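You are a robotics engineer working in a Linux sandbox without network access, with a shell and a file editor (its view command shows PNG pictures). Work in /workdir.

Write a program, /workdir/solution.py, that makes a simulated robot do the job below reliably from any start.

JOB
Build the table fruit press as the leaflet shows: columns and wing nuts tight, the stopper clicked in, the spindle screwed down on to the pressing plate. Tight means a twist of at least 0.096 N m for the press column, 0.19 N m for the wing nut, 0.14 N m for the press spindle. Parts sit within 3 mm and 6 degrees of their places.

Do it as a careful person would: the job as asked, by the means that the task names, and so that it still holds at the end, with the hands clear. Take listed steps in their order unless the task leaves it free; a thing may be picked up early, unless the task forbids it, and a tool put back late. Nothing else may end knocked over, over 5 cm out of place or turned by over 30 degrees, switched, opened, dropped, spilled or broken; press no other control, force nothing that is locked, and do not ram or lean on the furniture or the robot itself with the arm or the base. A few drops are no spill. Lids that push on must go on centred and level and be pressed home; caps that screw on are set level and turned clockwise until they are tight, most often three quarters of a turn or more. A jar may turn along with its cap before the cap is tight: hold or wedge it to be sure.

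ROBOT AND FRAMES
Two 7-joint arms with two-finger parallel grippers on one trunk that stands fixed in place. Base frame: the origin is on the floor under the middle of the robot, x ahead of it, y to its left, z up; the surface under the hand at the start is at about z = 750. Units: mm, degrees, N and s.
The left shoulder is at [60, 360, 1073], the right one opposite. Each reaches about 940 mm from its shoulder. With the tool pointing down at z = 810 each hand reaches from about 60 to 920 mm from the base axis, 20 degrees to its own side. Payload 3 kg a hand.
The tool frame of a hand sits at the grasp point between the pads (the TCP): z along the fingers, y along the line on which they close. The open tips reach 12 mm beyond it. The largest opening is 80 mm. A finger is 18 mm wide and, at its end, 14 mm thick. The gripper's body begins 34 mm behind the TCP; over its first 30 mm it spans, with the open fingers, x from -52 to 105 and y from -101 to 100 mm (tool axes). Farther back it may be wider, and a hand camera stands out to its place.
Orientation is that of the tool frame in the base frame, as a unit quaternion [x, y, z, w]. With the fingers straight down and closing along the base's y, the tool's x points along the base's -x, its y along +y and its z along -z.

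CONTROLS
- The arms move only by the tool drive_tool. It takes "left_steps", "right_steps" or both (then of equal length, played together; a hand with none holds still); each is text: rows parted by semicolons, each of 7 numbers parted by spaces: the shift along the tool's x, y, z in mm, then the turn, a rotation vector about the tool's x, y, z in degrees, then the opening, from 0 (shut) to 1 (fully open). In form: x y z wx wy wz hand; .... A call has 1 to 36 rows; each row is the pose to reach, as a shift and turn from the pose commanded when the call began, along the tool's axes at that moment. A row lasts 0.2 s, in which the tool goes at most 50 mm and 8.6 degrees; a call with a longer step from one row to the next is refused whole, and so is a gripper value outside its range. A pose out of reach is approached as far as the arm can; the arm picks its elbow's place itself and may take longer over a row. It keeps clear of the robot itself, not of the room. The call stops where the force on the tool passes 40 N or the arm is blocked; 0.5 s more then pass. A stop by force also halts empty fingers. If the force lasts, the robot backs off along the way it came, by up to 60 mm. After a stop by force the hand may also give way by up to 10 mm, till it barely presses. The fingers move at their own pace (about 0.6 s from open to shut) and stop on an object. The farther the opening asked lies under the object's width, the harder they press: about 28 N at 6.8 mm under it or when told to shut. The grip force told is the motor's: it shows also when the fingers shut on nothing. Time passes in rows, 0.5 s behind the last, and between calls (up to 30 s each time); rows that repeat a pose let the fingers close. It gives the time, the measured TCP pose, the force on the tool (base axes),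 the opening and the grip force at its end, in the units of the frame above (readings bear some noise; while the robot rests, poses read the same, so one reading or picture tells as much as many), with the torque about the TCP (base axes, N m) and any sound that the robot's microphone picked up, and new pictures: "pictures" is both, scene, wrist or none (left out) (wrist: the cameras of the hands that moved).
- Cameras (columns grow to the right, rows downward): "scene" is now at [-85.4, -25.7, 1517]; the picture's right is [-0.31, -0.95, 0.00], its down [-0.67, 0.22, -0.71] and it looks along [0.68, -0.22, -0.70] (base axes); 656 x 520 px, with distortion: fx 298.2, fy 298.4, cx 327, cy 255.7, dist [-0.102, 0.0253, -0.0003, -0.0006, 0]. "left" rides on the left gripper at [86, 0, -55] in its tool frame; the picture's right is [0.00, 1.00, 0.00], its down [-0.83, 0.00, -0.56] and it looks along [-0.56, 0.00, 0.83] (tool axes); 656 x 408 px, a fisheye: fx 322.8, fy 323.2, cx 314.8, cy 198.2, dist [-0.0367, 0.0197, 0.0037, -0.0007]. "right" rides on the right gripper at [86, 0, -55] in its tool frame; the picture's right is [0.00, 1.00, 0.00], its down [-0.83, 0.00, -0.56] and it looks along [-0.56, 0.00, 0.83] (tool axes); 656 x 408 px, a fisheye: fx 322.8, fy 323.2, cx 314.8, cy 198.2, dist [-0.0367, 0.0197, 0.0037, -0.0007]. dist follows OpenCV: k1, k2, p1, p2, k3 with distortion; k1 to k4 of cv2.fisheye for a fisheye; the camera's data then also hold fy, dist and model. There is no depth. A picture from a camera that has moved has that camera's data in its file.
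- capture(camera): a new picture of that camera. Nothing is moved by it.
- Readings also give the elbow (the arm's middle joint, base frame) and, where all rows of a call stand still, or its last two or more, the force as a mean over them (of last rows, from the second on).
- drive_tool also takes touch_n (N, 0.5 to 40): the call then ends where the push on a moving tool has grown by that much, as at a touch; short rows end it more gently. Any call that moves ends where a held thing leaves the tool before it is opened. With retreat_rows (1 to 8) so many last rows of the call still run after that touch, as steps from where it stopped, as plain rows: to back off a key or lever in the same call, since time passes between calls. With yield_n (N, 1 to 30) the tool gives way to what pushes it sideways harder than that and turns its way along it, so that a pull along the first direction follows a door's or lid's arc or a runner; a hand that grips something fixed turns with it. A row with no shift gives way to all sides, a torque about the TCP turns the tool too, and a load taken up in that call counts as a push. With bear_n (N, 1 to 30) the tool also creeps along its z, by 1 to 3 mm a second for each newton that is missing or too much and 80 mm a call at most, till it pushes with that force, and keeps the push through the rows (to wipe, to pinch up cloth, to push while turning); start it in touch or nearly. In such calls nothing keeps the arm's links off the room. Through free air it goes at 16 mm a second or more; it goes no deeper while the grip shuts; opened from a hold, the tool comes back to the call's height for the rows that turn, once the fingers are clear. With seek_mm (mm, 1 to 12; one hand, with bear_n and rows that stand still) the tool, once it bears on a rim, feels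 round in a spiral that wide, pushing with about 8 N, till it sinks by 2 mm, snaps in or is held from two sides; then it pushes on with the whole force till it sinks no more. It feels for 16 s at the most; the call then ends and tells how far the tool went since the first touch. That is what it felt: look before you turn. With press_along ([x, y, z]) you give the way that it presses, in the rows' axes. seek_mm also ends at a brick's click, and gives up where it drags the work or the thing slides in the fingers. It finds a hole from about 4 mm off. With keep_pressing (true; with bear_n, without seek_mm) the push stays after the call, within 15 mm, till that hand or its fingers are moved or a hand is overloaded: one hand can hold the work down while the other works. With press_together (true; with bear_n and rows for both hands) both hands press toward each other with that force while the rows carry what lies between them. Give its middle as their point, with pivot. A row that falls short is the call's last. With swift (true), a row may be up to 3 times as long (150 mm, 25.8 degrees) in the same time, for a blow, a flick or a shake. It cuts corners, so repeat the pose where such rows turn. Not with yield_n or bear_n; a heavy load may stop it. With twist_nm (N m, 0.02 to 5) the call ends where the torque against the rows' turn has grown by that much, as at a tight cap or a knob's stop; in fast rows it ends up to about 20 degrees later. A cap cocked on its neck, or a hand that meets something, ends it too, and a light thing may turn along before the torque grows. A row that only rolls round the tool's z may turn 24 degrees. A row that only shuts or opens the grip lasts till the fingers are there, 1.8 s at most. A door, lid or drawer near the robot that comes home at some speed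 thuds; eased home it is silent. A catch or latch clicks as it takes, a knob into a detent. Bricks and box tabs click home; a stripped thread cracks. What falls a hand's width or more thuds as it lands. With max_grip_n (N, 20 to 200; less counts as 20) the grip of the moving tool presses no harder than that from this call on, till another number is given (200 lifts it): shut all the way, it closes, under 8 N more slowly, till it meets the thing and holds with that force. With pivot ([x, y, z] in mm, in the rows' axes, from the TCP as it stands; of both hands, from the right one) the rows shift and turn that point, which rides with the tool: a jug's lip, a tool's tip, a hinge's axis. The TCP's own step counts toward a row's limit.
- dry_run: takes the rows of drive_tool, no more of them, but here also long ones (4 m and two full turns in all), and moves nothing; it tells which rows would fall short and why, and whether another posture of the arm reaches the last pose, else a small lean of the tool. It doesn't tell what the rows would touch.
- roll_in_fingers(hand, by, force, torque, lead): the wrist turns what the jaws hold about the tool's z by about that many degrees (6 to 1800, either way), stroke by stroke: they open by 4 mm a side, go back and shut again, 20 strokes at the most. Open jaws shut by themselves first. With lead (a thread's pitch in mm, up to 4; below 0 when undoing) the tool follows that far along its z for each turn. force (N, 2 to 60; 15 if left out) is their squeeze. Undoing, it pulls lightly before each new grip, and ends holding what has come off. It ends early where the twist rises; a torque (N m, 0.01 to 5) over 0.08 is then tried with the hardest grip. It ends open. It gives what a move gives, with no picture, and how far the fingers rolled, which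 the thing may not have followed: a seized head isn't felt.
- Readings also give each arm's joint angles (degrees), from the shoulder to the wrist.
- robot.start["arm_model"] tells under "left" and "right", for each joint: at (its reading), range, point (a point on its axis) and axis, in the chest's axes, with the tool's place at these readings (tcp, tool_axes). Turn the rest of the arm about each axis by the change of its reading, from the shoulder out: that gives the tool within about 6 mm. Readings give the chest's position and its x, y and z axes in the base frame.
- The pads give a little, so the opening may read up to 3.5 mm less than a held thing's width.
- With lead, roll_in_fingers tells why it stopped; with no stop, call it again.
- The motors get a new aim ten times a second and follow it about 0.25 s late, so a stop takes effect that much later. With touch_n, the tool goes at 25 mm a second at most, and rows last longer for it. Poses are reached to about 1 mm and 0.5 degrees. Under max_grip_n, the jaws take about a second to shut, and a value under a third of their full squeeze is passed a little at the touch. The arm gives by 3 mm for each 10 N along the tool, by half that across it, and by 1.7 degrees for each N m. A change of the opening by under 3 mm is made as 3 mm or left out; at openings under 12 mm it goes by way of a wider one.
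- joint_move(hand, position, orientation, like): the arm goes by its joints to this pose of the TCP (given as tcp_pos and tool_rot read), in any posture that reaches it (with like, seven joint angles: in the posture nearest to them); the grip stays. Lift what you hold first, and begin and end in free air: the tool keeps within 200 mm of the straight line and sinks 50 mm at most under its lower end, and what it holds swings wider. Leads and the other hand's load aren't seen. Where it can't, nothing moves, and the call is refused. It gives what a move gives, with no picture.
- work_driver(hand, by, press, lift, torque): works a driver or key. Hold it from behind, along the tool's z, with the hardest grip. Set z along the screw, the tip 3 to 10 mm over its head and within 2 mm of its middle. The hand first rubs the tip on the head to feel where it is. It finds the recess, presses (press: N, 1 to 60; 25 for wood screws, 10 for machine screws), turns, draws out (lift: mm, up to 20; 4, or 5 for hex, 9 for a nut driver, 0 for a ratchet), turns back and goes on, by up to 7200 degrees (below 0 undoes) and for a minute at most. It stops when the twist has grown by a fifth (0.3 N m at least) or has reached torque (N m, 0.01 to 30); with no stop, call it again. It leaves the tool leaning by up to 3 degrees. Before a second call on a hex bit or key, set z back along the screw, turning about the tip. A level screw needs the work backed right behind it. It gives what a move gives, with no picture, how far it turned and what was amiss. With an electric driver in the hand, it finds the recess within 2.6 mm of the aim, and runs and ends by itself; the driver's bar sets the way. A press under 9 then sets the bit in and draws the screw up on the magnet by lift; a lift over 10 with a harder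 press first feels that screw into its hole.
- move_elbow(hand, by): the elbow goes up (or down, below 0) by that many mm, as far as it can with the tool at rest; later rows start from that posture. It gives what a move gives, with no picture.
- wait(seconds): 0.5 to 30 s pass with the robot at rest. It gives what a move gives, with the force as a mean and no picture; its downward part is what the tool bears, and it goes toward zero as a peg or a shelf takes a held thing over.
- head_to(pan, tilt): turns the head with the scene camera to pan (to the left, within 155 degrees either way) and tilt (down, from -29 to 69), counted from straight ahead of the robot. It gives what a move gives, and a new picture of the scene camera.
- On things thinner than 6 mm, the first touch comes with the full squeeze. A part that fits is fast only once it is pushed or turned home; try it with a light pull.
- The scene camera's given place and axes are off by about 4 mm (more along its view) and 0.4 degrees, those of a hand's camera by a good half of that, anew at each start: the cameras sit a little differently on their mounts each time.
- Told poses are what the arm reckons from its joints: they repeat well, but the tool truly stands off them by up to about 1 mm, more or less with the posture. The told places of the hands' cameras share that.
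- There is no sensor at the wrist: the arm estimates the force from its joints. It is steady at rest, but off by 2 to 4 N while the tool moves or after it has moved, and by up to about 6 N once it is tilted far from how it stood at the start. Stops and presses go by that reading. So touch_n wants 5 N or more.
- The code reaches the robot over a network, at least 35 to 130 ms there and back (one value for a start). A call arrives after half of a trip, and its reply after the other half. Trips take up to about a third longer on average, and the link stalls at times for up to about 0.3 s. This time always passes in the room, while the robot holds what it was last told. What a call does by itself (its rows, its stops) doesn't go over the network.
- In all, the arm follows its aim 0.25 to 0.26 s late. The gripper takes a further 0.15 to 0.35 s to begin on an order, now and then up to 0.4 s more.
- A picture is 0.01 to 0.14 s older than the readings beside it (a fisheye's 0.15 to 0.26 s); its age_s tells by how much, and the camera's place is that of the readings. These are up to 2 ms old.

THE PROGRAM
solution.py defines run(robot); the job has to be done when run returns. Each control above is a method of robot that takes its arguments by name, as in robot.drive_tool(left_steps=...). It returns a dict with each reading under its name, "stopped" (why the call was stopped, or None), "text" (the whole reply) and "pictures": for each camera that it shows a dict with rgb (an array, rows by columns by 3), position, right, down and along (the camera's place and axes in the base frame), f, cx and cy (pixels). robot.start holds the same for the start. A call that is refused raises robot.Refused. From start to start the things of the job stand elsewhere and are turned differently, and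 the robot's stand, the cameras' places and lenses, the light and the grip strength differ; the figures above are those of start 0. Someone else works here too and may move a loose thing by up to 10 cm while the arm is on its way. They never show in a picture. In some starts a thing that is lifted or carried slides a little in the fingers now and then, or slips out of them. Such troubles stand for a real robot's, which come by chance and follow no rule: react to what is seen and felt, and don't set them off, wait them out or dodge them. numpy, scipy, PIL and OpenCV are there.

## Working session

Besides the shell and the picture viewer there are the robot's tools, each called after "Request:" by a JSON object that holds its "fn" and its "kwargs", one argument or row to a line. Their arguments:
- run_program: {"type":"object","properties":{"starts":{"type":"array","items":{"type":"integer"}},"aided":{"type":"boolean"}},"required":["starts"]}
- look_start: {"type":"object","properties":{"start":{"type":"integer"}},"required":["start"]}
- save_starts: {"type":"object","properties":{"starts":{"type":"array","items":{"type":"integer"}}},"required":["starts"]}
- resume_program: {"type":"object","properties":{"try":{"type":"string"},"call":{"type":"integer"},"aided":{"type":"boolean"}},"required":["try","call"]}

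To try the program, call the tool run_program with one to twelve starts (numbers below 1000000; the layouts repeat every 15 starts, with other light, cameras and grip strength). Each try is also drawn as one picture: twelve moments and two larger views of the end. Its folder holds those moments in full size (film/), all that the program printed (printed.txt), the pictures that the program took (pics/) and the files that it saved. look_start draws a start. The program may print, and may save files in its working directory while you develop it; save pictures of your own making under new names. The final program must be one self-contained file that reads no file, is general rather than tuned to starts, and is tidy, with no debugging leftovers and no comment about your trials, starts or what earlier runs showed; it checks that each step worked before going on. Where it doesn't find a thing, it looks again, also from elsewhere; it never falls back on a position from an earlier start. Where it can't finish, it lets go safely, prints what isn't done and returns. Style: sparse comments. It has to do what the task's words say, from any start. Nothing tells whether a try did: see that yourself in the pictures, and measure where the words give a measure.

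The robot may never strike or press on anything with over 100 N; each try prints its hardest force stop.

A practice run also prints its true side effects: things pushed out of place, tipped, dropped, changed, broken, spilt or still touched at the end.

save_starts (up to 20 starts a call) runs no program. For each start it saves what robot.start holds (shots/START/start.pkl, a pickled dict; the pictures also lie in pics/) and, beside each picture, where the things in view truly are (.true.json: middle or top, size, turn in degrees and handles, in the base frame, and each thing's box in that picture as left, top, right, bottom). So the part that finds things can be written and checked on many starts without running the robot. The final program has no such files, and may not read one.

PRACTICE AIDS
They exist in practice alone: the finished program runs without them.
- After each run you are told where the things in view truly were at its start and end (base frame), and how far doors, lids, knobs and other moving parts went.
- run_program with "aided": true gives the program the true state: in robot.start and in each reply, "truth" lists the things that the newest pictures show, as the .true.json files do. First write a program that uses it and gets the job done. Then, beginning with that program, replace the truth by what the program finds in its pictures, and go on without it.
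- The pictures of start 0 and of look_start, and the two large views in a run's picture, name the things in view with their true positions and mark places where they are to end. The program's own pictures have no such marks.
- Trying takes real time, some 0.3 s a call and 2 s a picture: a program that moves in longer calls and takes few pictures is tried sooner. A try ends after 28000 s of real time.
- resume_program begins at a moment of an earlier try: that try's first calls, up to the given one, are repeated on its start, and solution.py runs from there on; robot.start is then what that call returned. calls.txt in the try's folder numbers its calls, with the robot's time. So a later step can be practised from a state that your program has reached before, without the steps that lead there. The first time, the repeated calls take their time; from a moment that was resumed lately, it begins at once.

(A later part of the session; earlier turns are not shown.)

```bash
cd /workdir && cat src/30_vision.py
```

```text
# ---------------------------------------------------------------- pictures

BINS = 8
LENS_SPREAD = (4, 4, 4, 0.5, 0.5, 0.5)


def pierced(points, eye, planes):
    """Which lines of sight from the points to the eye pass through one of the solids."""
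    if not len(planes) or not len(points):
        return np.zeros(len(points), bool)
    flat = planes.reshape(-1, 4).astype(np.float32)
    near = (points.astype(np.float32) @ flat[:, :3].T + flat[:, 3] + 0.5).reshape(len(points), *planes.shape[:2])
    far = (flat[:, :3] @ eye.astype(np.float32) + flat[:, 3] + 0.5).reshape(planes.shape[:2])
    crossing = near / (near - far + 1e-9)
    enter = np.where(near > 0, np.where(far < 0, crossing, 2), 0).max(2)
    leave = np.where(far > 0, crossing, 1).min(2)
    return (enter < leave).any(1)


class View:
    """A picture from a hand's camera, with the edges in it."""

    def __init__(self, picture, correction=np.eye(4), gap=None):
        self.rgb = np.ascontiguousarray(picture['rgb'])
        self.focal = float(picture['f']), float(picture.get('fy', picture['f']))
        self.centre = float(picture['cx']), float(picture['cy'])
        self.dist = [float(k) for k in picture['dist']]
        self.fisheye = picture.get('model') == 'fisheye'
        axes = Rotation.from_matrix(np.array([picture[k] for k in ('right', 'down', 'along')]).T).as_matrix()
        self.told = frame(picture['position'], axes)
        self.pose = self.told @ correction
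        self.gap, self.hand = gap, []
        if gap is not None:
            tool = self.told @ inverse(LENS)
            self.hand = [Thing(PALM, tool)] + [Thing(FINGER, tool @ finger) for finger in fingers(gap - 1)]
        self.hidden = self.strange = self.gaps = self.chance = None

    @property
    def eye(self):
        return self.pose[:3, 3]

    def pixels(self, local):
        x, y, z = local[..., 0], local[..., 1], local[..., 2]
        k, r = self.dist, np.sqrt(x * x + y * y) + 1e-6
        if self.fisheye:
            angle = np.minimum(np.arctan2(r, z), 1.5)
            s = angle * angle
            bent = angle * (1 + s * (k[0] + s * (k[1] + s * (k[2] + s * k[3]))))
        else:
            slope = np.minimum(r / np.maximum(z, 1e-6), 2)
            s = slope * slope
            bent = slope * (1 + s * (k[0] + s * (k[1] + s * k[4])))
        return np.stack([side * (bent / r) * f + c for side, f, c in zip((x, y), self.focal, self.centre)], -1)

    def project(self, points):
        return self.pixels((points - self.eye) @ self.pose[:3, :3])

    def inside(self, uv, border=5):
        u, v, (rows, columns) = uv[..., 0], uv[..., 1], self.rgb.shape[:2]
        return ((u > border) & (u < columns - 1 - border) & (v > border) & (v < rows - 1 - border)
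                & ((u - self.centre[0]) ** 2 + (v - self.centre[1]) ** 2 < (345 - border) ** 2))

    def cell(self, uv):
        return (np.clip(uv[..., 1] + 0.5, 0, self.rgb.shape[0] - 1).astype(int),
                np.clip(uv[..., 0] + 0.5, 0, self.rgb.shape[1] - 1).astype(int))

    def shows(self, point):
        uv = self.project(point)
        return self.inside(uv, 12) and not self.hidden[self.cell(uv)]

    def blockers(self, things, at, radius):
        """The planes of the solids that may stand between the camera and a ball."""
        found = [np.zeros((0, 18, 4))]
        for thing in things + self.hand:
            planes = thing.shape.planes @ inverse(thing.pose)
            ends = planes @ np.array([[*at, 1], [*self.eye, 1]]).T
            steps = np.linspace(0, 1, 25)
            distance = (ends[..., :1] * (1 - steps) + ends[..., 1:] * steps).max(1)
            found.append(planes[(distance < radius * (1 - steps) + norm(at - self.eye) / 48).any(1)])
        return np.concatenate(found)

    def outline(self, shape, pose, blockers=None, most=None):
        """The visible edge points of a shape: places, directions and lengths."""
        edges = shape.edges
        eye = carry(inverse(pose), self.eye)
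        sight = eye - edges[:, :3]
        one, two = (sight * edges[:, 6:9]).sum(1) > 0, (sight * edges[:, 9:12]).sum(1) > 0
        edges = edges[(one != two) | (one & (edges[:, 12] > 0))]
        stride = -(-len(edges) // most) if most and len(edges) else 1
        edges = edges[::stride]
        points = carry(pose, edges[:, :3])
        keep = self.inside(self.project(points))
        if blockers is not None:
            keep[keep] = ~pierced(points[keep], self.eye, np.r_[shape.planes @ inverse(pose), blockers])
        return points[keep], edges[keep, 3:6] @ pose[:3, :3].T, edges[keep, 13] * stride

    def across(self, points, directions):
        """Pixels of edge points, the unit normals there, and pixels to the millimetre along the edge."""
        uv = self.project(points)
        along = (self.project(points + 0.1 * directions) - uv) * 10
        scale = norm(along, axis=-1) + 1e-9
        return uv, along[..., ::-1] * [-1, 1] / scale[..., None], scale

    def trace(self, uv, normals, reach):
        """How far along each normal the picture has its edge, and how clear that edge is."""
        steps = np.arange(-reach - 2, reach + 2.1, 0.5)
        profile = 0
        for side in (-1, 0, 1):
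            grid = uv[:, None] + normals[:, None] * steps[:, None] + side * (normals[:, ::-1] * [-1, 1])[:, None]
            profile = profile + cv2.remap(self.rgb, grid.astype(np.float32), None, cv2.INTER_LINEAR) / 3
        slope = norm(gaussian_filter1d(profile, 1.4, axis=1, order=1), axis=2)
        contrast = slope / (profile.mean((1, 2))[:, None] + 40)
        peak = (slope[:, 1:-1] >= slope[:, :-2]) & (slope[:, 1:-1] > slope[:, 2:]) & (abs(steps[1:-1]) <= reach)
        worth = peak * np.sqrt(contrast[:, 1:-1]) * np.exp(-(steps[1:-1] / reach) ** 2)
        rows, best = np.arange(len(uv)), worth.argmax(1) + 1
        a, b, c = slope[rows, best - 1], slope[rows, best], slope[rows, best + 1]
        offset = steps[best] + 0.5 * np.clip((a - c) / (2 * (a - 2 * b + c) - 1e-9), -1, 1)
        return offset, np.clip(contrast[rows, best] / 0.03 - 0.35, 0, 1) * (worth.max(1) > 0)

    def edges(self):
        """Edge pixels, with a bit for each direction."""
        soft = cv2.GaussianBlur(self.rgb.astype(np.float32), (0, 0), 0.8)
        gx, gy = (cv2.Sobel(soft, cv2.CV_32F, *order, scale=0.125) for order in ((1, 0), (0, 1)))
        xx, yy, xy = (gx * gx).sum(2), (gy * gy).sum(2), (gx * gy).sum(2)
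        angle = 0.5 * np.arctan2(2 * xy, xx - yy)
        size = np.sqrt((xx + yy + np.hypot(xx - yy, 2 * xy)) / 2) / (cv2.blur(soft.mean(2), (5, 5)) + 40)
        low = max(0.022, 3.2 * np.percentile(size, 35))
        thin = cv2.Canny((1000 * size * np.cos(angle)).astype(np.int16), (1000 * size * np.sin(angle)).astype(np.int16),
                         1000 * low, 1700 * low, L2gradient=True) > 0
        bits = np.zeros(thin.shape, np.uint8)
        bits[thin] = sum((abs(wrap(np.degrees(angle[thin]) - 180 * k / BINS, 180)) < 19) << k for k in range(BINS))
        return bits

    @staticmethod
    def bin(normals):
        return np.round(np.arctan2(normals[..., 1], normals[..., 0]) * BINS / np.pi).astype(int) % BINS

    def cover(self, things, grow=3):
        """The pixels that the things take up."""
        mask = np.zeros(self.rgb.shape[:2], np.uint8)
        for thing in things:
            for piece in thing.shape.pieces:
                points = carry(thing.pose, piece)
                uv = self.project(points[(points - self.eye) @ self.pose[:3, 2] > -5])
                if len(uv):
                    cv2.fillConvexPoly(mask, cv2.convexHull(np.round(uv).astype(np.int32)), 1)
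        return cv2.dilate(mask, np.ones((2 * grow + 1,) * 2, np.uint8)) > 0

    def explain(self, things):
        """Keeps the edges that the known things do not account for."""
        known = np.zeros((BINS, *self.rgb.shape[:2]), np.uint8)
        for thing in things:
            points, directions, _ = self.outline(thing.shape, thing.pose)
            bins = self.bin(self.across(points, directions)[1])
            for step in np.linspace(-1.5, 1.5, 5):
                known[(bins, *self.cell(self.project(points + step * directions)))] = 1
        known = known | np.roll(known, 1, 0) | np.roll(known, -1, 0)
        self.hidden = self.cover(self.hand + [thing for thing in things if thing.shape in (LABEL, LEAFLET)])
        strange = [(self.edges & 1 << k > 0) & ~self.hidden & (cv2.dilate(mask, np.ones((5, 5), np.uint8)) == 0)
                   for k, mask in enumerate(known)]
        self.gaps = np.array([cv2.convertScaleAbs(cv2.distanceTransform((~edges).view(np.uint8), cv2.DIST_L2, 3), alpha=8)
                              for edges in strange])
        self.strange, self.chance = np.any(strange, 0), {}

    def support(self, uv, normals, blur):
        """How much nearer pixels are to an unexplained edge of their direction than chance has it."""
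        blur = 1.4 ** max(0, round(np.log(blur) / np.log(1.4)))
        near = np.round(100 * np.exp(-0.5 * (np.arange(256) / 8 / blur) ** 2)).astype(np.int8)
        if blur not in self.chance:
            mean = np.mean([cv2.LUT(gaps, near) for gaps in self.gaps], 0, np.float32)
            self.chance[blur] = cv2.GaussianBlur(mean, (0, 0), 3 + blur).astype(np.int8)
        cells = self.cell(uv)
        return (near[self.gaps[(self.bin(normals), *cells)]] - self.chance[blur][cells]) / 100


def fit(shape, pose, views, things, spread, pivot=None, reaches=(6, 4, 3, 2, 2), lens_spread=None, most=300):
    """Moves a shape till its edges lie on those in the pictures.

    `spread` is how far it may be off, in mm and degrees about the axes of `pivot`. With `lens_spread`
    the views' common mounting error is found along with it.
    """
    pivot = frame(carry(pose, shape.middle)) if pivot is None else pivot
    prior = 1 / np.maximum(np.r_[spread, np.zeros(6) if lens_spread is None else lens_spread], 1e-4) ** 2
    blockers = [view.blockers(things, carry(pose, shape.middle), shape.radius + 5) for view in views]
    change = np.zeros(12)
    if lens_spread is not None:
        lens = inverse(views[0].told) @ views[0].pose
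        change[6:] = [*lens[:3, 3], *rotvec(lens[:3, :3])]
    found = pose
    for reach in reaches:
        slopes, offsets, weights = [np.zeros((0, 12))], [[]], [[]]
        outlines = [(view, 1, view.outline(shape, found, planes, most)) for view, planes in zip(views, blockers)]
        if lens_spread is not None:
            outlines += [(view, 0, view.outline(PAD, view.told @ inverse(LENS) @ finger))
                         for view in views for finger in fingers(view.gap)]
        for view, free, (points, directions, lengths) in outlines:
            if not len(points):
                continue
            uv, normals, scale = view.across(points, directions)
            offset, clear = view.trace(uv, normals, reach)
            pull = np.stack([((view.project(points + 0.1 * axis) - uv) * normals).sum(1) * 10 for axis in np.eye(3)], 1)
            parts = []
            for sign, about in ((free, pivot @ frame(change[:3])), (-1, view.pose)):
                parts += [sign * pull @ about[:3, :3],
                          sign * np.radians(np.cross(points - about[:3, 3], pull)) @ about[:3, :3]]
            slopes.append(np.hstack(parts))
            offsets.append(offset)
            weights.append(clear * np.minimum(lengths * scale / 5, 1) * (1 if free else 10))
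        slopes, offsets, weights = map(np.concatenate, (slopes, offsets, weights))
        step = np.zeros(12)
        for _ in range(5):
            trust = weights / (1 + ((offsets - slopes @ step) / (0.3 * reach)) ** 2) ** 2
            step = np.linalg.solve(slopes.T * trust @ slopes + np.diag(prior), slopes.T * trust @ offsets - prior * change)
        change += step
        found = pivot @ nudge(change[:6]) @ inverse(pivot) @ pose
        if lens_spread is not None:
            for view in views:
                view.pose = view.told @ nudge(change[6:])
    return found


def agreement(shape, pose, views, things):
    """The share of a shape's visible edges that the pictures confirm."""
    good = shown = 0
    for view in views:
        blockers = view.blockers(things, carry(pose, shape.middle), shape.radius)
        points, directions, lengths = view.outline(shape, pose, blockers, 300)
        if len(points):
            uv, normals, scale = view.across(points, directions)
            good += view.support(uv, normals, 1) @ (lengths * scale)
            shown += lengths @ scale
    return good / (shown + 40)


def sweep(shape, pose, shifts, views, blur, most=None):
    """How well the pictures bear out a shape at each of the shifts."""
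    good, shown = np.zeros(len(shifts)), 40
    for view in views:
        points, directions, lengths = view.outline(shape, pose, np.zeros((0, 18, 4)), most or int(50 + shape.radius))
        if len(points):
            _, normals, scale = view.across(points, directions)
            local, aside = (np.float32(vectors @ view.pose[:3, :3]).T for vectors in (points - view.eye, shifts))
            uv = view.pixels(np.moveaxis(local[:, None] + aside[..., None], 0, -1))
            support = view.support(uv, normals, blur * view.focal[0] / norm(points - view.eye, axis=1).mean())
            good += (support * view.inside(uv)) @ (lengths * scale)
            shown += lengths @ scale
    return good / shown


def grid(xs, ys):
    return np.stack(np.meshgrid(xs, ys, [0.0], indexing='ij'), -1).reshape(-1, 3)


def slide(shape, poses, shifts, views, blur):
    """The best of the poses, at the best of the shifts."""
    scores = np.array([sweep(shape, pose, shifts, views, blur, 250) for pose in poses])
    pose, shift = np.unravel_index(scores.argmax(), scores.shape)
    return moved(poses[pose], shifts[shift])


def refit(shape, pose, views, things, spread, pivot, rivals, shifts, gain):
    """Fits a shape from where it should be and from the best rival pose. Gives the agreement and the pose."""
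    for view in views:
        view.explain(things)
    found = [fit(shape, start, views, things, spread, pivot, (5, 3, 2, 2))
             for start in (pose, slide(shape, rivals, shifts, views, 0.8))]
    scores = [agreement(shape, one, views, things) for one in found]
    best = int(scores[1] > scores[0] + gain)
    return scores[best], found[best]


def imprint(shape, pose, view):
    """A shape with only those edges that a view shows, set just where it shows them."""
    points, directions, lengths = view.outline(shape, pose, view.blockers([], carry(pose, shape.middle), shape.radius))
    shown = copy.copy(shape)
    shown.edges, shown.planes = shape.edges[:0], shape.planes[:0]
    if len(points):
        uv, normals, _ = view.across(points, directions)
        offset, clear = view.trace(uv, normals, 4)
        sight = unit(view.eye - points)
        aside = unit(np.cross(directions, sight))
        points = points + aside * (offset / dot(view.project(points + aside) - uv, normals))[:, None]
        rot = pose[:3, :3]
        shown.edges = np.c_[carry(inverse(pose), points), directions @ rot, sight @ rot, sight @ rot, clear, lengths][clear > 0.7]
    return shown


def red_disc(view, height):
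    """Where a picture shows a red disc like the press's tray near that height, and how clearly."""
    xs, ys = np.arange(350, 1050, 5), np.arange(-650, 650, 5)
    points = grid(xs, ys) + height * Z
    uv = view.project(points)
    red, green, blue = view.rgb[view.cell(uv)].T
    shown = view.inside(uv) & ((points - view.eye) @ view.pose[:3, 2] > 0)
    mask = ((red > 1.7 * green + 5) & (red > 1.5 * blue) & shown).reshape(len(xs), len(ys)).astype(np.float32)
    radius = 5 * norm(np.mgrid[-26:27, -26:27], axis=0)
    disc, ring = radius < 85, (radius > 100) & (radius < 130)
    score = cv2.filter2D(mask, -1, disc / disc.sum() - 0.5 * ring / ring.sum())
    return points[score.argmax()], score.max()


def find_fingers(views):
    """Sets the views right, roughly, by where they show the black pads end."""
    side, tip = np.linspace(-5, 8, 6), np.linspace(3, 8, 4)
    dark = np.r_[np.outer(side, Z) + [8.7, 8.5, 0], np.outer(tip, Y) + [8.7, 0, 7.6], np.outer(tip, Y) + [-7.4, 0, -6.3]]
    light = dark + np.repeat([[0, 1.6, 0], [0, 0, 2.4], [-2.6, 0, 0]], [6, 4, 4], 0)
    shifts, score = np.mgrid[-9:9.1:0.75, -9:9.1:0.75, -9:9.1:0.75].reshape(3, -1).T, 0
    for view in views:
        grey = np.log(view.rgb.mean(2) + 10)
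        for points, sign in ((light, 1), (dark, -1)):
            points = points + view.gap / 2 * Y
            local = carry(inverse(LENS), np.r_[points, points * [1, -1, 1]])
            score = score + sign * grey[view.cell(view.pixels(local - shifts[:, None]))].sum(1)
    for view in views:
        view.pose = view.told @ frame(shifts[np.argmax(score)])
```

```bash
cd /workdir && cat src/35_world.py src/40_plan.py
```

```text
# ---------------------------------------------------------------- the kit

class Grip:
    """Where the middle of the pads meets a part. With no `axis` they may close from any side of it.

    A `rough` grip serves only to lay the part down elsewhere; a `level` one closes level however the part is rolled.
    """

    def __init__(self, point, axis, width, cost=0.0, rough=False, level=False):
        self.point, self.axis, self.width = np.array(point, float), axis, width
        self.cost, self.rough, self.level = cost, rough, level


class Thread:
    """How far a part sinks and turns till it is tight, with what twist, and how the fingers get back past its wings."""

    def __init__(self, travel, degrees, twist, stroke, opening, lift=0):
        self.travel, self.degrees, self.twist = travel, degrees, twist
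        self.stroke, self.opening, self.lift = stroke, opening, lift

    def sunk(self, turned):
        return self.travel * min(1, turned / self.degrees)


class Kind:
    """A kind of part.

    `rests` are the ways in which it can lie, each with the turn after which it looks the same. `seats` are its
    places on the base and `stands` those on the board, each with the depth by which it enters them.
    """

    def __init__(self, name, shape, rests, grips, seats, stands=(), rounded=False, thread=None, least=0.24):
        self.name, self.shape, self.rests, self.grips = name, shape, rests, grips
        self.seats, self.stands, self.rounded, self.thread, self.least = seats, stands, rounded, thread, least


class Part(Thing):
    """A part; its pose is None while it is held or lost. `hints` are poses in which it may have been left."""

    def __init__(self, kind, pose=None):
        super().__init__(kind.shape, pose)
        self.kind, self.in_stand = kind, pose is not None
        self.seat, self.fast, self.done = None, False, False
        self.last_seen, self.doubted, self.hints, self.views = None, np.zeros(3), [], []


LEVEL = np.eye(3)
PINS = [frame((x, y, 0)) for x, y in ((-15, -190), (50, -190), (-90, -270), (-90, -340))]
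RISERS = frame((150, 0, 10))
KINDS = {kind.name: kind for kind in (
    Kind('stopper', STOPPER, [(turn(X, 86), 360), (turn(X, 180), 0)],
         [Grip((0, 0, 31.5), None, 17.5), Grip((0, 0, 34), None, 17.5, 0.4), Grip((0, 0, 36), None, 17.5, 1.2),
          Grip((0, 0, 24), None, 17, 1, rough=True), Grip((0, 0, 13), None, 15.4, 1, rough=True),
          Grip((0, 0, 19.2), Z, 38.4, 2, rough=True)],
         seats=[(frame((-71, 0, 18.5)), 5.8)], stands=[(frame((-90, -190, 5.3)), 7)], rounded=True),
    Kind('column', COLUMN, [(LEVEL, 0), (SIDEWAYS, 360)],
         [Grip((0, 0, 94), None, 15.7), Grip((0, 0, 75), None, 15.7, rough=True)],
         seats=[(frame((0, y, 40)), 9.5) for y in (-105, 105)], stands=[(pin, 8) for pin in PINS],
         rounded=True, thread=Thread(4.5, 1100, 0.16, 290, 25), least=0.18),
    Kind('slat', SLAT, [(turn(Y, 90), 180), (SIDEWAYS, 180), (LEVEL, 180)],
         [Grip((0, 0, 78), X, 8.4), Grip((0, 0, 72), Y, 22.6, 1, rough=True), Grip((0, 0, 66), X, 8.4, 1, rough=True)],
         seats=[(moved(pocket, 24 * Z), 16) for pocket in POCKETS], stands=[(slot, 13.5) for slot in SLOTS]),
    Kind('hoop', HOOP, [(LEVEL, 180)],
         [Grip((x, 0, 13), Y, 13.6) for x in (-70, 70)]
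         + [Grip(53 * heading(a) + 13 * Z, heading(a), 15.5, 2, rough=True) for a in (45, 90, 135, 225, 270, 315)],
         seats=[(frame((0, 0, 93)), 16)], least=0.3),
    Kind('plate', PLATE, [(LEVEL, 0), (turn(X, 107), 360)],
         [Grip((0, 0, 84), None, 27.8), Grip((0, 0, 90), None, 27.8, 0.5), Grip((0, 0, 55), None, 27.8, 1, rough=True)],
         seats=[(frame((0, 0, 24)), 16)], rounded=True, least=0.3),
    Kind('bar', BAR, [(LEVEL, 180), (turn(Y, 90), 360)],
         [Grip((0, 0, 13), X, 30), Grip((0, 25, 9), Z, 18, 2, rough=True)]
         + [Grip((0, y, 13), X, 30, abs(y) / 30, rough=abs(y) > 80) for y in (-100, -72, 72, 100)],
         seats=[(frame((0, 0, 133)), 30)]),
    Kind('nut', NUT, [(LEVEL, 180), (turn(X, 124), 360), (SIDEWAYS, 360)],
         [Grip((0, 0, 10.7), Y, 16.1), Grip((0, 0, 14.5), X, 38.4, 1, rough=True, level=True)]
         + [Grip((x, 0, 17), Y, 3.5, 3, rough=True) for x in (-18.5, 18.5)],
         seats=[(frame((0, y, 157.7)), 5.3) for y in (-105, 105)], thread=Thread(6.7, 2190, 0.27, 180, 45)),
    Kind('spindle', SPINDLE, [(turn(X, 86), 360)],
         [Grip((0, 0, 72), Y, 19.5)] + [Grip((0, 0, z), None, 11.5, (44 - z) / 9, rough=True) for z in (44, 38, 28, 18)]
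         + [Grip((x, 0, 71.7), axis, 9.6, 3, rough=True) for x in (-28, 28) for axis in (Y, Z)],
         seats=[(frame((0, 0, 136)), 19)], stands=[(frame((-15, -305, 1)), 25)],
         thread=Thread(13, 1300, 0.22, 180, 32, 22)))}


# ---------------------------------------------------------------- the table top

@functools.lru_cache(48)
def footprint(shape, pose_bytes):
    """The top of a shape, in tenths of a millimetre, as pieces of a height map."""
    pose, patches = np.frombuffer(pose_bytes).reshape(4, 4), []
    for points, planes in zip(shape.pieces, shape.planes @ inverse(pose)):
        cells = carry(pose, points)[:, :2] - Relief.CORNER
        low = np.clip(cells.min(0) - 5, 0, Relief.SIZE).astype(int)
        high = np.clip(cells.max(0) + 6, 0, Relief.SIZE).astype(int)
        x, y = (np.arange(low[k], high[k], dtype=np.float32) + Relief.CORNER[k] for k in (0, 1))
        top, bottom = np.inf, -np.inf
        for a, b, c, d in np.unique(planes, axis=0).tolist():
            level = -(a * x[:, None] + b * y + d) / (c if abs(c) > 1e-4 else 1e-4)
            top, bottom = (np.minimum(top, level), bottom) if c > -1e-4 else (top, np.maximum(bottom, level))
        patches.append((np.s_[low[0]:high[0], low[1]:high[1]], np.where(top >= bottom, 10 * top + 0.5, 0).astype(np.int16)))
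    return patches


class Relief:
    """A height map of things, which can be read with the things widened or narrowed."""
    CORNER, SIZE = (370, -920), (830, 1640)

    def __init__(self, things):
        self.maps = {0: np.zeros(self.SIZE, np.int16)}
        for thing in things:
            for cells, top in footprint(thing.shape, thing.pose.tobytes()):
                np.maximum(self.maps[0][cells], top, out=self.maps[0][cells])

    def height(self, points, widen=0):
        if widen not in self.maps:
            form = cv2.MORPH_ELLIPSE if abs(widen) < 10 else cv2.MORPH_RECT
            kernel = cv2.getStructuringElement(form, (2 * abs(widen) + 1,) * 2)
            self.maps[widen] = (cv2.dilate if widen > 0 else cv2.erode)(self.maps[0], kernel)
        x, y = (np.clip(points[..., k] - (self.CORNER[k] - 0.5), 0, self.SIZE[k] - 1).astype(np.int32) for k in (0, 1))
        return self.maps[widen].take(x * self.SIZE[1] + y) * np.float32(0.1)

    def rise(self, points, widen=0):
        """How far the points have to rise to be clear."""
        return (self.height(points, widen) - points[..., 2]).max(-1)


def oddness(views, things, points):
    """How thickly unexplained edges lie about each point of the table, in the views that show it."""
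    levels = []
    for view in views:
        uv, distance = view.project(points), norm(points - view.eye, axis=1)
        bare = view.cover([thing for thing in things if thing.shape is TABLE], 0) & ~view.hidden
        bare &= ~view.cover([thing for thing in things if isinstance(thing, Part)], 2)
        shown = view.inside(uv, 12) & bare[view.cell(uv)] & (distance < 480)
        dense = cv2.GaussianBlur((view.strange & bare).astype(np.float32), (0, 0), 9)
        levels.append(np.where(shown, np.minimum(dense[view.cell(uv)], 0.1), np.nan))
    count = np.isfinite(levels).sum(0)
    return (np.nansum(np.sqrt(levels), 0) / (count + 0.5)) ** 2


def guesses(kind, at, views, ground):
    """Likely poses of a part near a point, resting on the ground, the best first."""
    shape, found = kind.shape, []
    step = 1.2 + shape.radius / 17
    shifts = grid(*[step * np.arange(-7, 8)] * 2)
    around = np.array([heading(a) for a in range(0, 360, 30)])
    slope = np.clip(ground.height(at + 0.8 * shape.radius * around), at[2] - 14, at[2] + 14) @ around
    leans = [LEVEL]
    if norm(slope) > 8:
        leans += [turn(unit(np.cross(slope, Z)), share * np.degrees(12 / shape.radius)) for share in (0.4, 0.8, 1.2)]
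    for (rest, period), lean in itertools.product(kind.rests, leans):
        for yaw in range(0, max(period, 1), 12):
            rot = lean @ turn(Z, yaw) @ rest
            pose = frame(at - rot @ shape.middle, rot)
            points = carry(pose, shape.points[::len(shape.points) // 80 + 1])
            rise = ground.rise(points + shifts[:, None], -3)
            scores = sweep(shape, moved(pose, np.median(rise) * Z), shifts + np.outer(rise - np.median(rise), Z),
                           views, 0.7 * step)
            best = scores.argmax()
            found.append((scores[best], moved(pose, shifts[best] + rise[best] * Z)))
    return sorted(found, key=lambda guess: -guess[0])


def nearest_rest(kind, rest, down):
    """A way to rest, spun about the part's axis to come nearest to how it rests now."""
    return max((rest @ turn(Z, a) for a in range(0, 360, 3 if kind.rounded else 180)), key=lambda rot: -rot[2] @ down)


def rested(kind, pose, ground):
    """The nearest pose in which a part lies on level ground."""
    down = downward(pose)
    rest = max((nearest_rest(kind, rest, down) for rest, _ in kind.rests), key=lambda rot: -rot[2] @ down)
    pose = spun(pose, between(-rest[2], down), 1, kind.shape.middle)
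    return moved(pose, ground.rise(carry(pose, kind.shape.points), -2) * Z)


def polish(kind, pose, views, things, ground):
    """Fits a part from a rough pose: as lying level and, in doubt, as leaning. Gives the agreement and the pose."""
    shape, best = kind.shape, (0, pose)
    level = (4, 4, 0.01, 4 if shape is SPINDLE else 0.01, 0.01, 10)
    for found, spread, gain in ((rested(kind, pose, ground), level, 0), (pose, (4, 4, 3, 8, 8, 10), 0.04)):
        pivot = frame(carry(found, shape.middle), turn(Z, bearing(found[:3, 2])))
        found = fit(shape, found, views, things, spread, pivot, (7, 5, 4, 3))
        if not kind.rounded and tilt(found) < 30:
            found = slide(shape, [spun(found, Z, a) for a in range(0, 180, 5)], np.zeros((1, 3)), views, 1.2)
        found = fit(shape, found, views, things, spread, pivot, (4, 3, 2, 2))
        taken = any(norm(carry(found, shape.middle) - thing.middle) < 9 for thing in things if thing.shape is shape)
        score = 0 if taken else agreement(shape, found, views, things)
        if score > best[0] + gain:
            best = score, found
        if score > kind.least + 0.05 and np.ptp(ground.height(carry(found, shape.points))) < 1:
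            break
    rise = ground.rise(carry(best[1], shape.points), -2)
    return best[0], moved(best[1], rise * Z) if abs(rise) < 2.5 else best[1]


def locate(kind, views, things, near=None, reach=1000, hints=()):
    """How well the views show a part that is not among the things, and in which pose."""
    for view in views:
        view.explain(things)
    shape = kind.shape
    ground = Relief([thing for thing in things if not isinstance(thing, Part)])
    best = max([(0, None)] + [polish(kind, hint, views, things, ground) for hint in hints], key=lambda one: one[0])
    points = grid(np.arange(380, 1150, 5), np.arange(-890, 690, 5))
    points[:, 2] = ground.height(points, 6)
    points = points[(points[:, 2] > 0) & (Relief([t for t in things if t.shape is LEAFLET]).height(points) == 0)]
    if near is not None:
        points = points[norm((points - near)[:, :2], axis=1) < reach]
    heat = oddness(views, things, points + 8 * Z)
    for _ in range(14):
        if not len(heat) or heat.max() < 0.004 or best[0] > kind.least + 0.09:
            break
        at = points[heat.argmax()]
        for _ in range(3):
            close = norm((points - at)[:, :2], axis=1) < 1.2 * shape.radius
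            at = heat[close] ** 2 @ points[close] / (heat[close] ** 2).sum()
        heat[heat.argmax()] = 0
        heat[norm((points - at)[:, :2], axis=1) < 8 + 0.6 * shape.radius] = 0
        at[2] = ground.height(at)
        sharp = sorted((view for view in views if view.shows(at + 8 * Z)), key=lambda view: norm(view.eye - at))[:4]
        for score, pose in guesses(kind, at, sharp, ground)[:4]:
            if score > 0.5 * kind.least:
                best = max(best, polish(kind, pose, sharp, things, ground), key=lambda one: one[0])
    return best


# ---------------------------------------------------------------- planning

Grasp = collections.namedtuple('Grasp', 'pose opening width short cost rough')
Goal = collections.namedtuple('Goal', 'host local depth cost')
Leg = collections.namedtuple('Leg', 'cost arm grasp source goal')
BACK = frame(-35 * Z)
MOST_LEAN = 63


def skin(low, high, step):
    """Points on the faces of a box."""
    lines = [np.linspace(a, b, int(np.ceil((b - a) / step)) + 1) for a, b in zip(low, high)]
    points = np.stack(np.meshgrid(*lines), -1).reshape(-1, 3)
    return points[(np.isclose(points, low) | np.isclose(points, high)).any(1)]


BODY = np.concatenate([skin(piece.min(0), piece.max(0), 17) for piece in PALM.pieces + CAMERA.pieces])
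TIP = np.concatenate([skin((-9, 0, -7), (9, 14, 12), 6.4)] + [
    skin((-10, inner, z), (10, outer, z), 10) for z, inner, outer in ((-13, 2, 18), (-19, 4, 22), (-25, 5, 26), (-32, 8, 26))])
FACE = skin((-7, 0, -4.5), (7, 0, 10.5), 1.3)


def tips(gap):
    return carry(np.array(fingers(gap)), TIP).reshape(-1, 3)


def meets(shape, points, margin=0):
    points = points[((points > shape.points.min(0) - 2) & (points < shape.points.max(0) + 2)).all(1)]
    return ((shape.planes[..., :3] @ points.T + shape.planes[..., 3:]).max(1) < margin).any()


def holds(shape, grasp):
    """Whether both pads meet the part, and nothing else of the hand does."""
    coming = np.concatenate([np.r_[tips(grasp.opening), BODY] - back * Z for back in (0, 12, 24)])
    pads = [carry(grasp.pose @ finger, FACE) for finger in fingers(grasp.width - 4)]
    return (all(meets(shape, pad) for pad in pads) and not meets(shape, carry(grasp.pose, coming), 1.5)
            and not meets(shape, carry(grasp.pose, tips(grasp.width + 1.5))))


def grasps(kind, down):
    """The ways to take a part that rests with this direction of it downward, as tool poses in its frame."""
    found, lying = [], abs(down[2]) < 0.9
    for grip, sign, skew in itertools.product(kind.grips, (1, -1), (0, -8, 8, -16, 16)):
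        y = sign * (grip.axis if grip.axis is not None else unit(np.cross(Z, down)) if lying else Y)
        if grip.level and abs(dot(y, down)) < 0.5:
            y = turn(down, skew) @ unit(y - dot(y, down) * down)
        elif skew:
            continue
        below = unit(down - dot(down, y) * y)
        low = (kind.shape.points @ down).max() - grip.point @ down < 35
        for pitch in np.arange(-180, 180, 7.5):
            z = turn(y, pitch) @ (unit(y[2] * y - Z) if abs(y[2]) < 0.5 else below)
            if dot(z, down) < np.cos(np.radians(MOST_LEAN)) or abs(dot(y, down)) > 0.65:
                continue
            for short, spare in itertools.product((0, 2, 4, 6, 7.5, 9) if low or lying else (0, 3), (12, 7)):
                pose = frame(grip.point - short * below - 3 * z, np.array([np.cross(y, z), y, z]).T)
                cost = grip.cost + 0.1 * short + (short / 7) ** 4 + 0.8 * (spare < 12) + abs(skew) / 6
                rough = grip.rough or bool(kind.thread and (pitch or short))
                found.append(Grasp(pose, grip.width + spare, grip.width, short, cost, rough))
    return found


def strain(arm, tools, relief, lift=0):
    """What tool poses cost the arm: infinite where it can't take them, also when lifted."""
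    far, bend, roll, joints = arm.posture(tools)
    raised = tools.copy()
    raised[:, 2, 3] += lift
    far = np.maximum(far, arm.posture(raised)[0])
    cost = (np.degrees(np.arccos(np.clip(-tools[:, 2, 2], -1, 1))) / 35) ** 2 + abs(roll) / 900
    for value, easy, scale, most in ((far, 690, 22, 716), (bend, 5, 22, 45), (abs(roll), 135, 16, 158)):
        cost += np.where(value < most, (np.maximum(value - easy, 0) / scale) ** 2, np.inf)
    for pose in arm.shunned:
        cost += 4 * (norm(tools[:, :3, 3] - pose[:3, 3], axis=1) < 30) * ((tools[:, :3, :3] * pose[:3, :3]).sum((1, 2)) > 2.9)
    return np.where(relief.rise(joints, 40) < -55, cost, np.inf)


def charge(cost, tools, relief, checks):
    """Adds to the cost of each pose at which points of the hand come too near to things."""
    for points, widen, margin, price in checks:
        live = np.flatnonzero(np.isfinite(cost))
        for some in np.array_split(live, len(live) * len(points) // 100000 + 1):
            cost[some] += np.where(relief.rise(carry(tools[some], points), widen) > -margin, price, 0)
    return cost


def sight(relief, targets, tools):
    """Whether the way from each target to the hand's camera is free."""
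    way = carry(tools, LENS[None, :3, 3]) - targets[:, None]
    return relief.rise(targets[:, None] + way * np.linspace(0.08, 0.8, 19)[:, None]) < 0


def prices(arm, options, poses, wanted, relief, lift):
    """The cost of holding a part with each grasp at each pose, for the wanted pairs."""
    table = np.full((len(options), len(poses)), np.inf)
    hands, lift = np.array([option.pose for option in options]), np.broadcast_to(lift, len(poses))
    wanted = wanted & (hands[:, :3, 2] @ -poses[:, 2, :3].T > np.cos(np.radians(MOST_LEAN)))
    sizes = np.array([(option.opening, option.width) for option in options])
    for opening, width in np.unique(sizes, axis=0):
        rows, columns = np.nonzero(wanted & (sizes == (opening, width)).all(1)[:, None])
        near = np.r_[tips(opening), tips(width)[::3]]
        checks = ((BODY[::11], 9, 5, np.inf), (near[::9], 2, 1, np.inf), (near, 2, 1, np.inf), (BODY, 9, 5, np.inf),
                  (carry(BACK, near[::3]), 5, 1, np.inf), (carry(BACK, BODY), 9, 5, np.inf),
                  (near[::2], 5, 1, 0.6), (BODY[::3], 18, 12, 0.6))
        for first in range(0, len(rows), 5000):
            row, column = rows[first:first + 5000], columns[first:first + 5000]
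            tools = poses[column] @ hands[row]
            cost = charge(strain(arm, tools, relief, lift[column]), tools, relief, checks)
            table[row, column] = cost + 0.4 * ~sight(relief, poses[column, :3, 3] + 25 * Z, moved_up(tools, 25))
    return table


def moved_up(poses, by):
    return frame(by * Z) @ poses


def legs(arms, kind, sources, goals, here, there):
    """For each of the poses in which a part may rest, the cheapest way to one of the goals, or None."""
    every, best = grasps(kind, downward(sources[0])) if goals else [], [None] * len(sources)
    sources, targets = np.array(sources), np.array([goal.host.pose @ goal.local for goal in goals])
    final = np.array([goal.host.shape is BASE for goal in goals])
    for arm, first in itertools.product(arms, range(0, len(every), 300)):
        options = every[first:first + 300]
        allowed = ~np.outer([option.rough for option in options], final)
        probe = prices(arm, options, sources, allowed.any(1)[:, None], here, 30) if len(sources) < 50 else None
        leave = prices(arm, options, targets, allowed if probe is None else allowed & np.isfinite(probe).any(1)[:, None],
                       there, np.where(final, 90, 30)) + [goal.cost for goal in goals]
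        live = [np.isfinite(row).any() and holds(kind.shape, option) for option, row in zip(options, leave)]
        take = prices(arm, options, sources, np.array(live)[:, None], here, 30) if probe is None else probe
        total = take + np.where(live, leave.min(1) + [option.cost for option in options], np.inf)[:, None]
        total += norm(sources[:, :3, 3] - arm.pose[:3, 3], axis=1) / 1200
        for source, option in enumerate(total.argmin(0)):
            if total[option, source] < (best[source].cost if best[source] else np.inf):
                best[source] = Leg(total[option, source], arm, options[option], sources[source],
                                   goals[leave[option].argmin()])
    return best


def takings(part):
    """The poses in which a part may be gripped as if it stood so, each with a cost."""
    if part.kind.rounded:
        return [(spun(part.pose, Z, a), 0) for a in range(0, 360, 15)]
    skews = (0, -4, 4, -8, 8, -11, 11, -14, 14) if part.shape is BAR else (0,)
    return [(spun(part.pose, Y, a, (0, 0, 13)), abs(a) / 4) for a in skews]


def places(kind, host, holes, others):
    """Goals at those of the seats or stands that are empty."""
    step = 15 if kind.rounded or kind.thread else 180
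    return [Goal(host, spun(local, Z, a), depth, 0) for local, depth in holes for a in range(0, 360, step)
            if all(norm((host.pose @ local - thing.pose)[:3, 3]) > 15 for thing in others if thing.shape is kind.shape)]


def stands(kind, board, things, avoid=()):
    """Goals at those stands that no part is in the way of."""
    loose = Relief([thing for thing in things if isinstance(thing, Part)])
    return [goal for goal in places(kind, board, kind.stands, things)
            if not loose.height(carry(board.pose @ goal.local, kind.shape.points[::7]), 5).any()
            and all(norm(((board.pose @ goal.local)[:3, 3] - point)[:2]) > reach for point, reach in avoid)]


def spots(kind, rest, board, relief, near, avoid=()):
    """Goals on bare, flat ground."""
    shape, found = kind.shape, []
    cloud = np.concatenate([scale * (shape.points[::len(shape.points) // 70 + 1] - shape.middle) for scale in (1, 0.6, 0.2)])
    centres = grid(np.arange(-122, 160, 35), np.arange(-490, 491, 35))
    for yaw in range(0, 360, 30):
        rot = turn(Z, yaw) @ rest
        points = carry(board.pose, centres[:, None] + cloud @ rot.T)
        top = relief.height(points, 12).max(1)
        flat = (top - relief.height(points, -6).min(1) < 0.7) & (abs(top - board.pose[2, 3] + 6) < 7)
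        for point, reach in avoid:
            flat &= norm((points - point)[..., :2], axis=2).min(1) > reach
        costs = norm((points.mean(1) - near)[:, :2], axis=1) / 400
        costs += sum(0.5 * (relief.height(points, widen).max(1) > top + 13) for widen in (22, 40))
        for centre, level, cost in zip(centres[flat], top[flat] - board.pose[2, 3], costs[flat]):
            pose = at_height(frame(centre - rot @ shape.middle, rot), level - (shape.points @ rot[2]).min())
            found.append(Goal(board, pose, 0, cost))
    return found


def leaning(kind, goals, down):
    """The goals, and the same with the part let go while it still leans towards how it rested before."""
    found = list(goals)
    if goals and not goals[0].depth:
        first = goals[0].local
        way, points = between(downward(first), down), kind.shape.points
        for angle in {min(most, norm(way)) for most in (12, 24, 34)}:
            if angle > 1:
                lean = spun(np.eye(4), unit(way), -angle, kind.shape.middle)
                rise = frame((carry(first, points)[:, 2].min() - carry(first @ lean, points)[:, 2].min()) * Z)
                found += [goal._replace(local=rise @ goal.local @ lean, cost=goal.cost + (angle / 19) ** 2) for goal in goals]
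    return found


def route(arms, part, base, board, now, later, direct=True, avoid=()):
    """The first leg of the cheapest way to a seat, by way of stands or bare ground if need be.

    The things stand as in `now` for that leg and as in `later` for those after it. `avoid` holds points,
    each with the distance that the part is to keep from it.
    """
    kind, down = part.kind, downward(part.pose)
    here, there, both = Relief(now), Relief(later), Relief(now + later)
    sources, extras = zip(*takings(part))
    rests = [LEVEL] if kind.shape in (HOOP, PLATE, BAR, NUT) else []
    rests += [rest for rest, _ in kind.rests if rest[2, 2] < 0.9 and (not rests or down[2] > -0.7)][:1]
    stations = [functools.partial(stands, kind, board, now + later, [*avoid, (part.middle, 8)])] * bool(kind.stands) + [
        functools.partial(spots, kind, nearest_rest(kind, rest, down), board, both, part.middle, avoid) for rest in rests]
    onward = places(kind, base, kind.seats, later)
    goals, best = onward if direct else [], None
    for station in [list] + stations:
        stops = station()
        if stops:
            ways = legs(arms, kind, [board.pose @ stop.local for stop in stops], onward, there, there)
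            stops = [stop._replace(cost=stop.cost + way.cost + 3) for stop, way in zip(stops, ways) if way]
            goals = leaning(kind, sorted(stops, key=lambda stop: stop.cost)[:700], down)
            onward = onward + goals
        for leg, extra in zip(legs(arms, kind, sources, goals, here, here), extras):
            if leg and (not best or leg.cost + extra < best.cost):
                best = leg._replace(cost=leg.cost + extra)
        if best and best.cost < 10:
            break
        goals = []
    return best


def viewpoint(arm, target, distance, relief, earlier):
    """The best pose, and its cost, from which the hand's camera sees a point other than as in the earlier views."""
    tools, costs = [], []
    for yaw, lean, farther in itertools.product(range(0, 360, 15), (0, 17, 34), (1, 1.2, 1.5)):
        rot = turn(Z, yaw) @ turn(Y, lean) @ DOWN
        along = rot @ LENS[:3, 2]
        tools.append(frame(target - farther * distance * along - rot @ LENS[:3, 3], rot))
        alike = sum(max(0, 1 - norm(between(unit(target - view.eye), along)) / 50) for view in earlier)
        costs.append(4 * (farther - 1) + 4 * alike)
    tools = np.array(tools)
    costs += strain(arm, tools, relief) + abs(arm.posture(tools)[2] - arm.posture(arm.aim)[2]) / 250
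    costs += 3 * ~sight(relief, np.tile(target + 4 * Z, (len(tools), 1)), tools)
    costs = charge(costs, tools, relief, [(np.r_[tips(80), BODY][::2], 22, 18, np.inf)])
    return costs.min(), tools[costs.argmin()]


def overpass(arm, start, goal, relief, points):
    """The two corners of a way up, across and down that keeps the points clear of things."""
    level = max(start[2, 3], goal[2, 3])
    poses = np.array([at_height(start, level)] + arm.steps(at_height(start, level), [at_height(goal, level)], 20, 8))
    cloud = carry(poses, points)
    rise = max(0, relief.rise(cloud, 22).max() + 18, relief.rise(arm.posture(poses)[3], 40).max() + 60)
    if norm((goal - start)[:2, 3]) > 60:
        rise = max(rise, 880 - cloud[..., 2].min())
    return [arm.in_reach(at_height(pose, level + rise)) for pose in (start, goal)]
```

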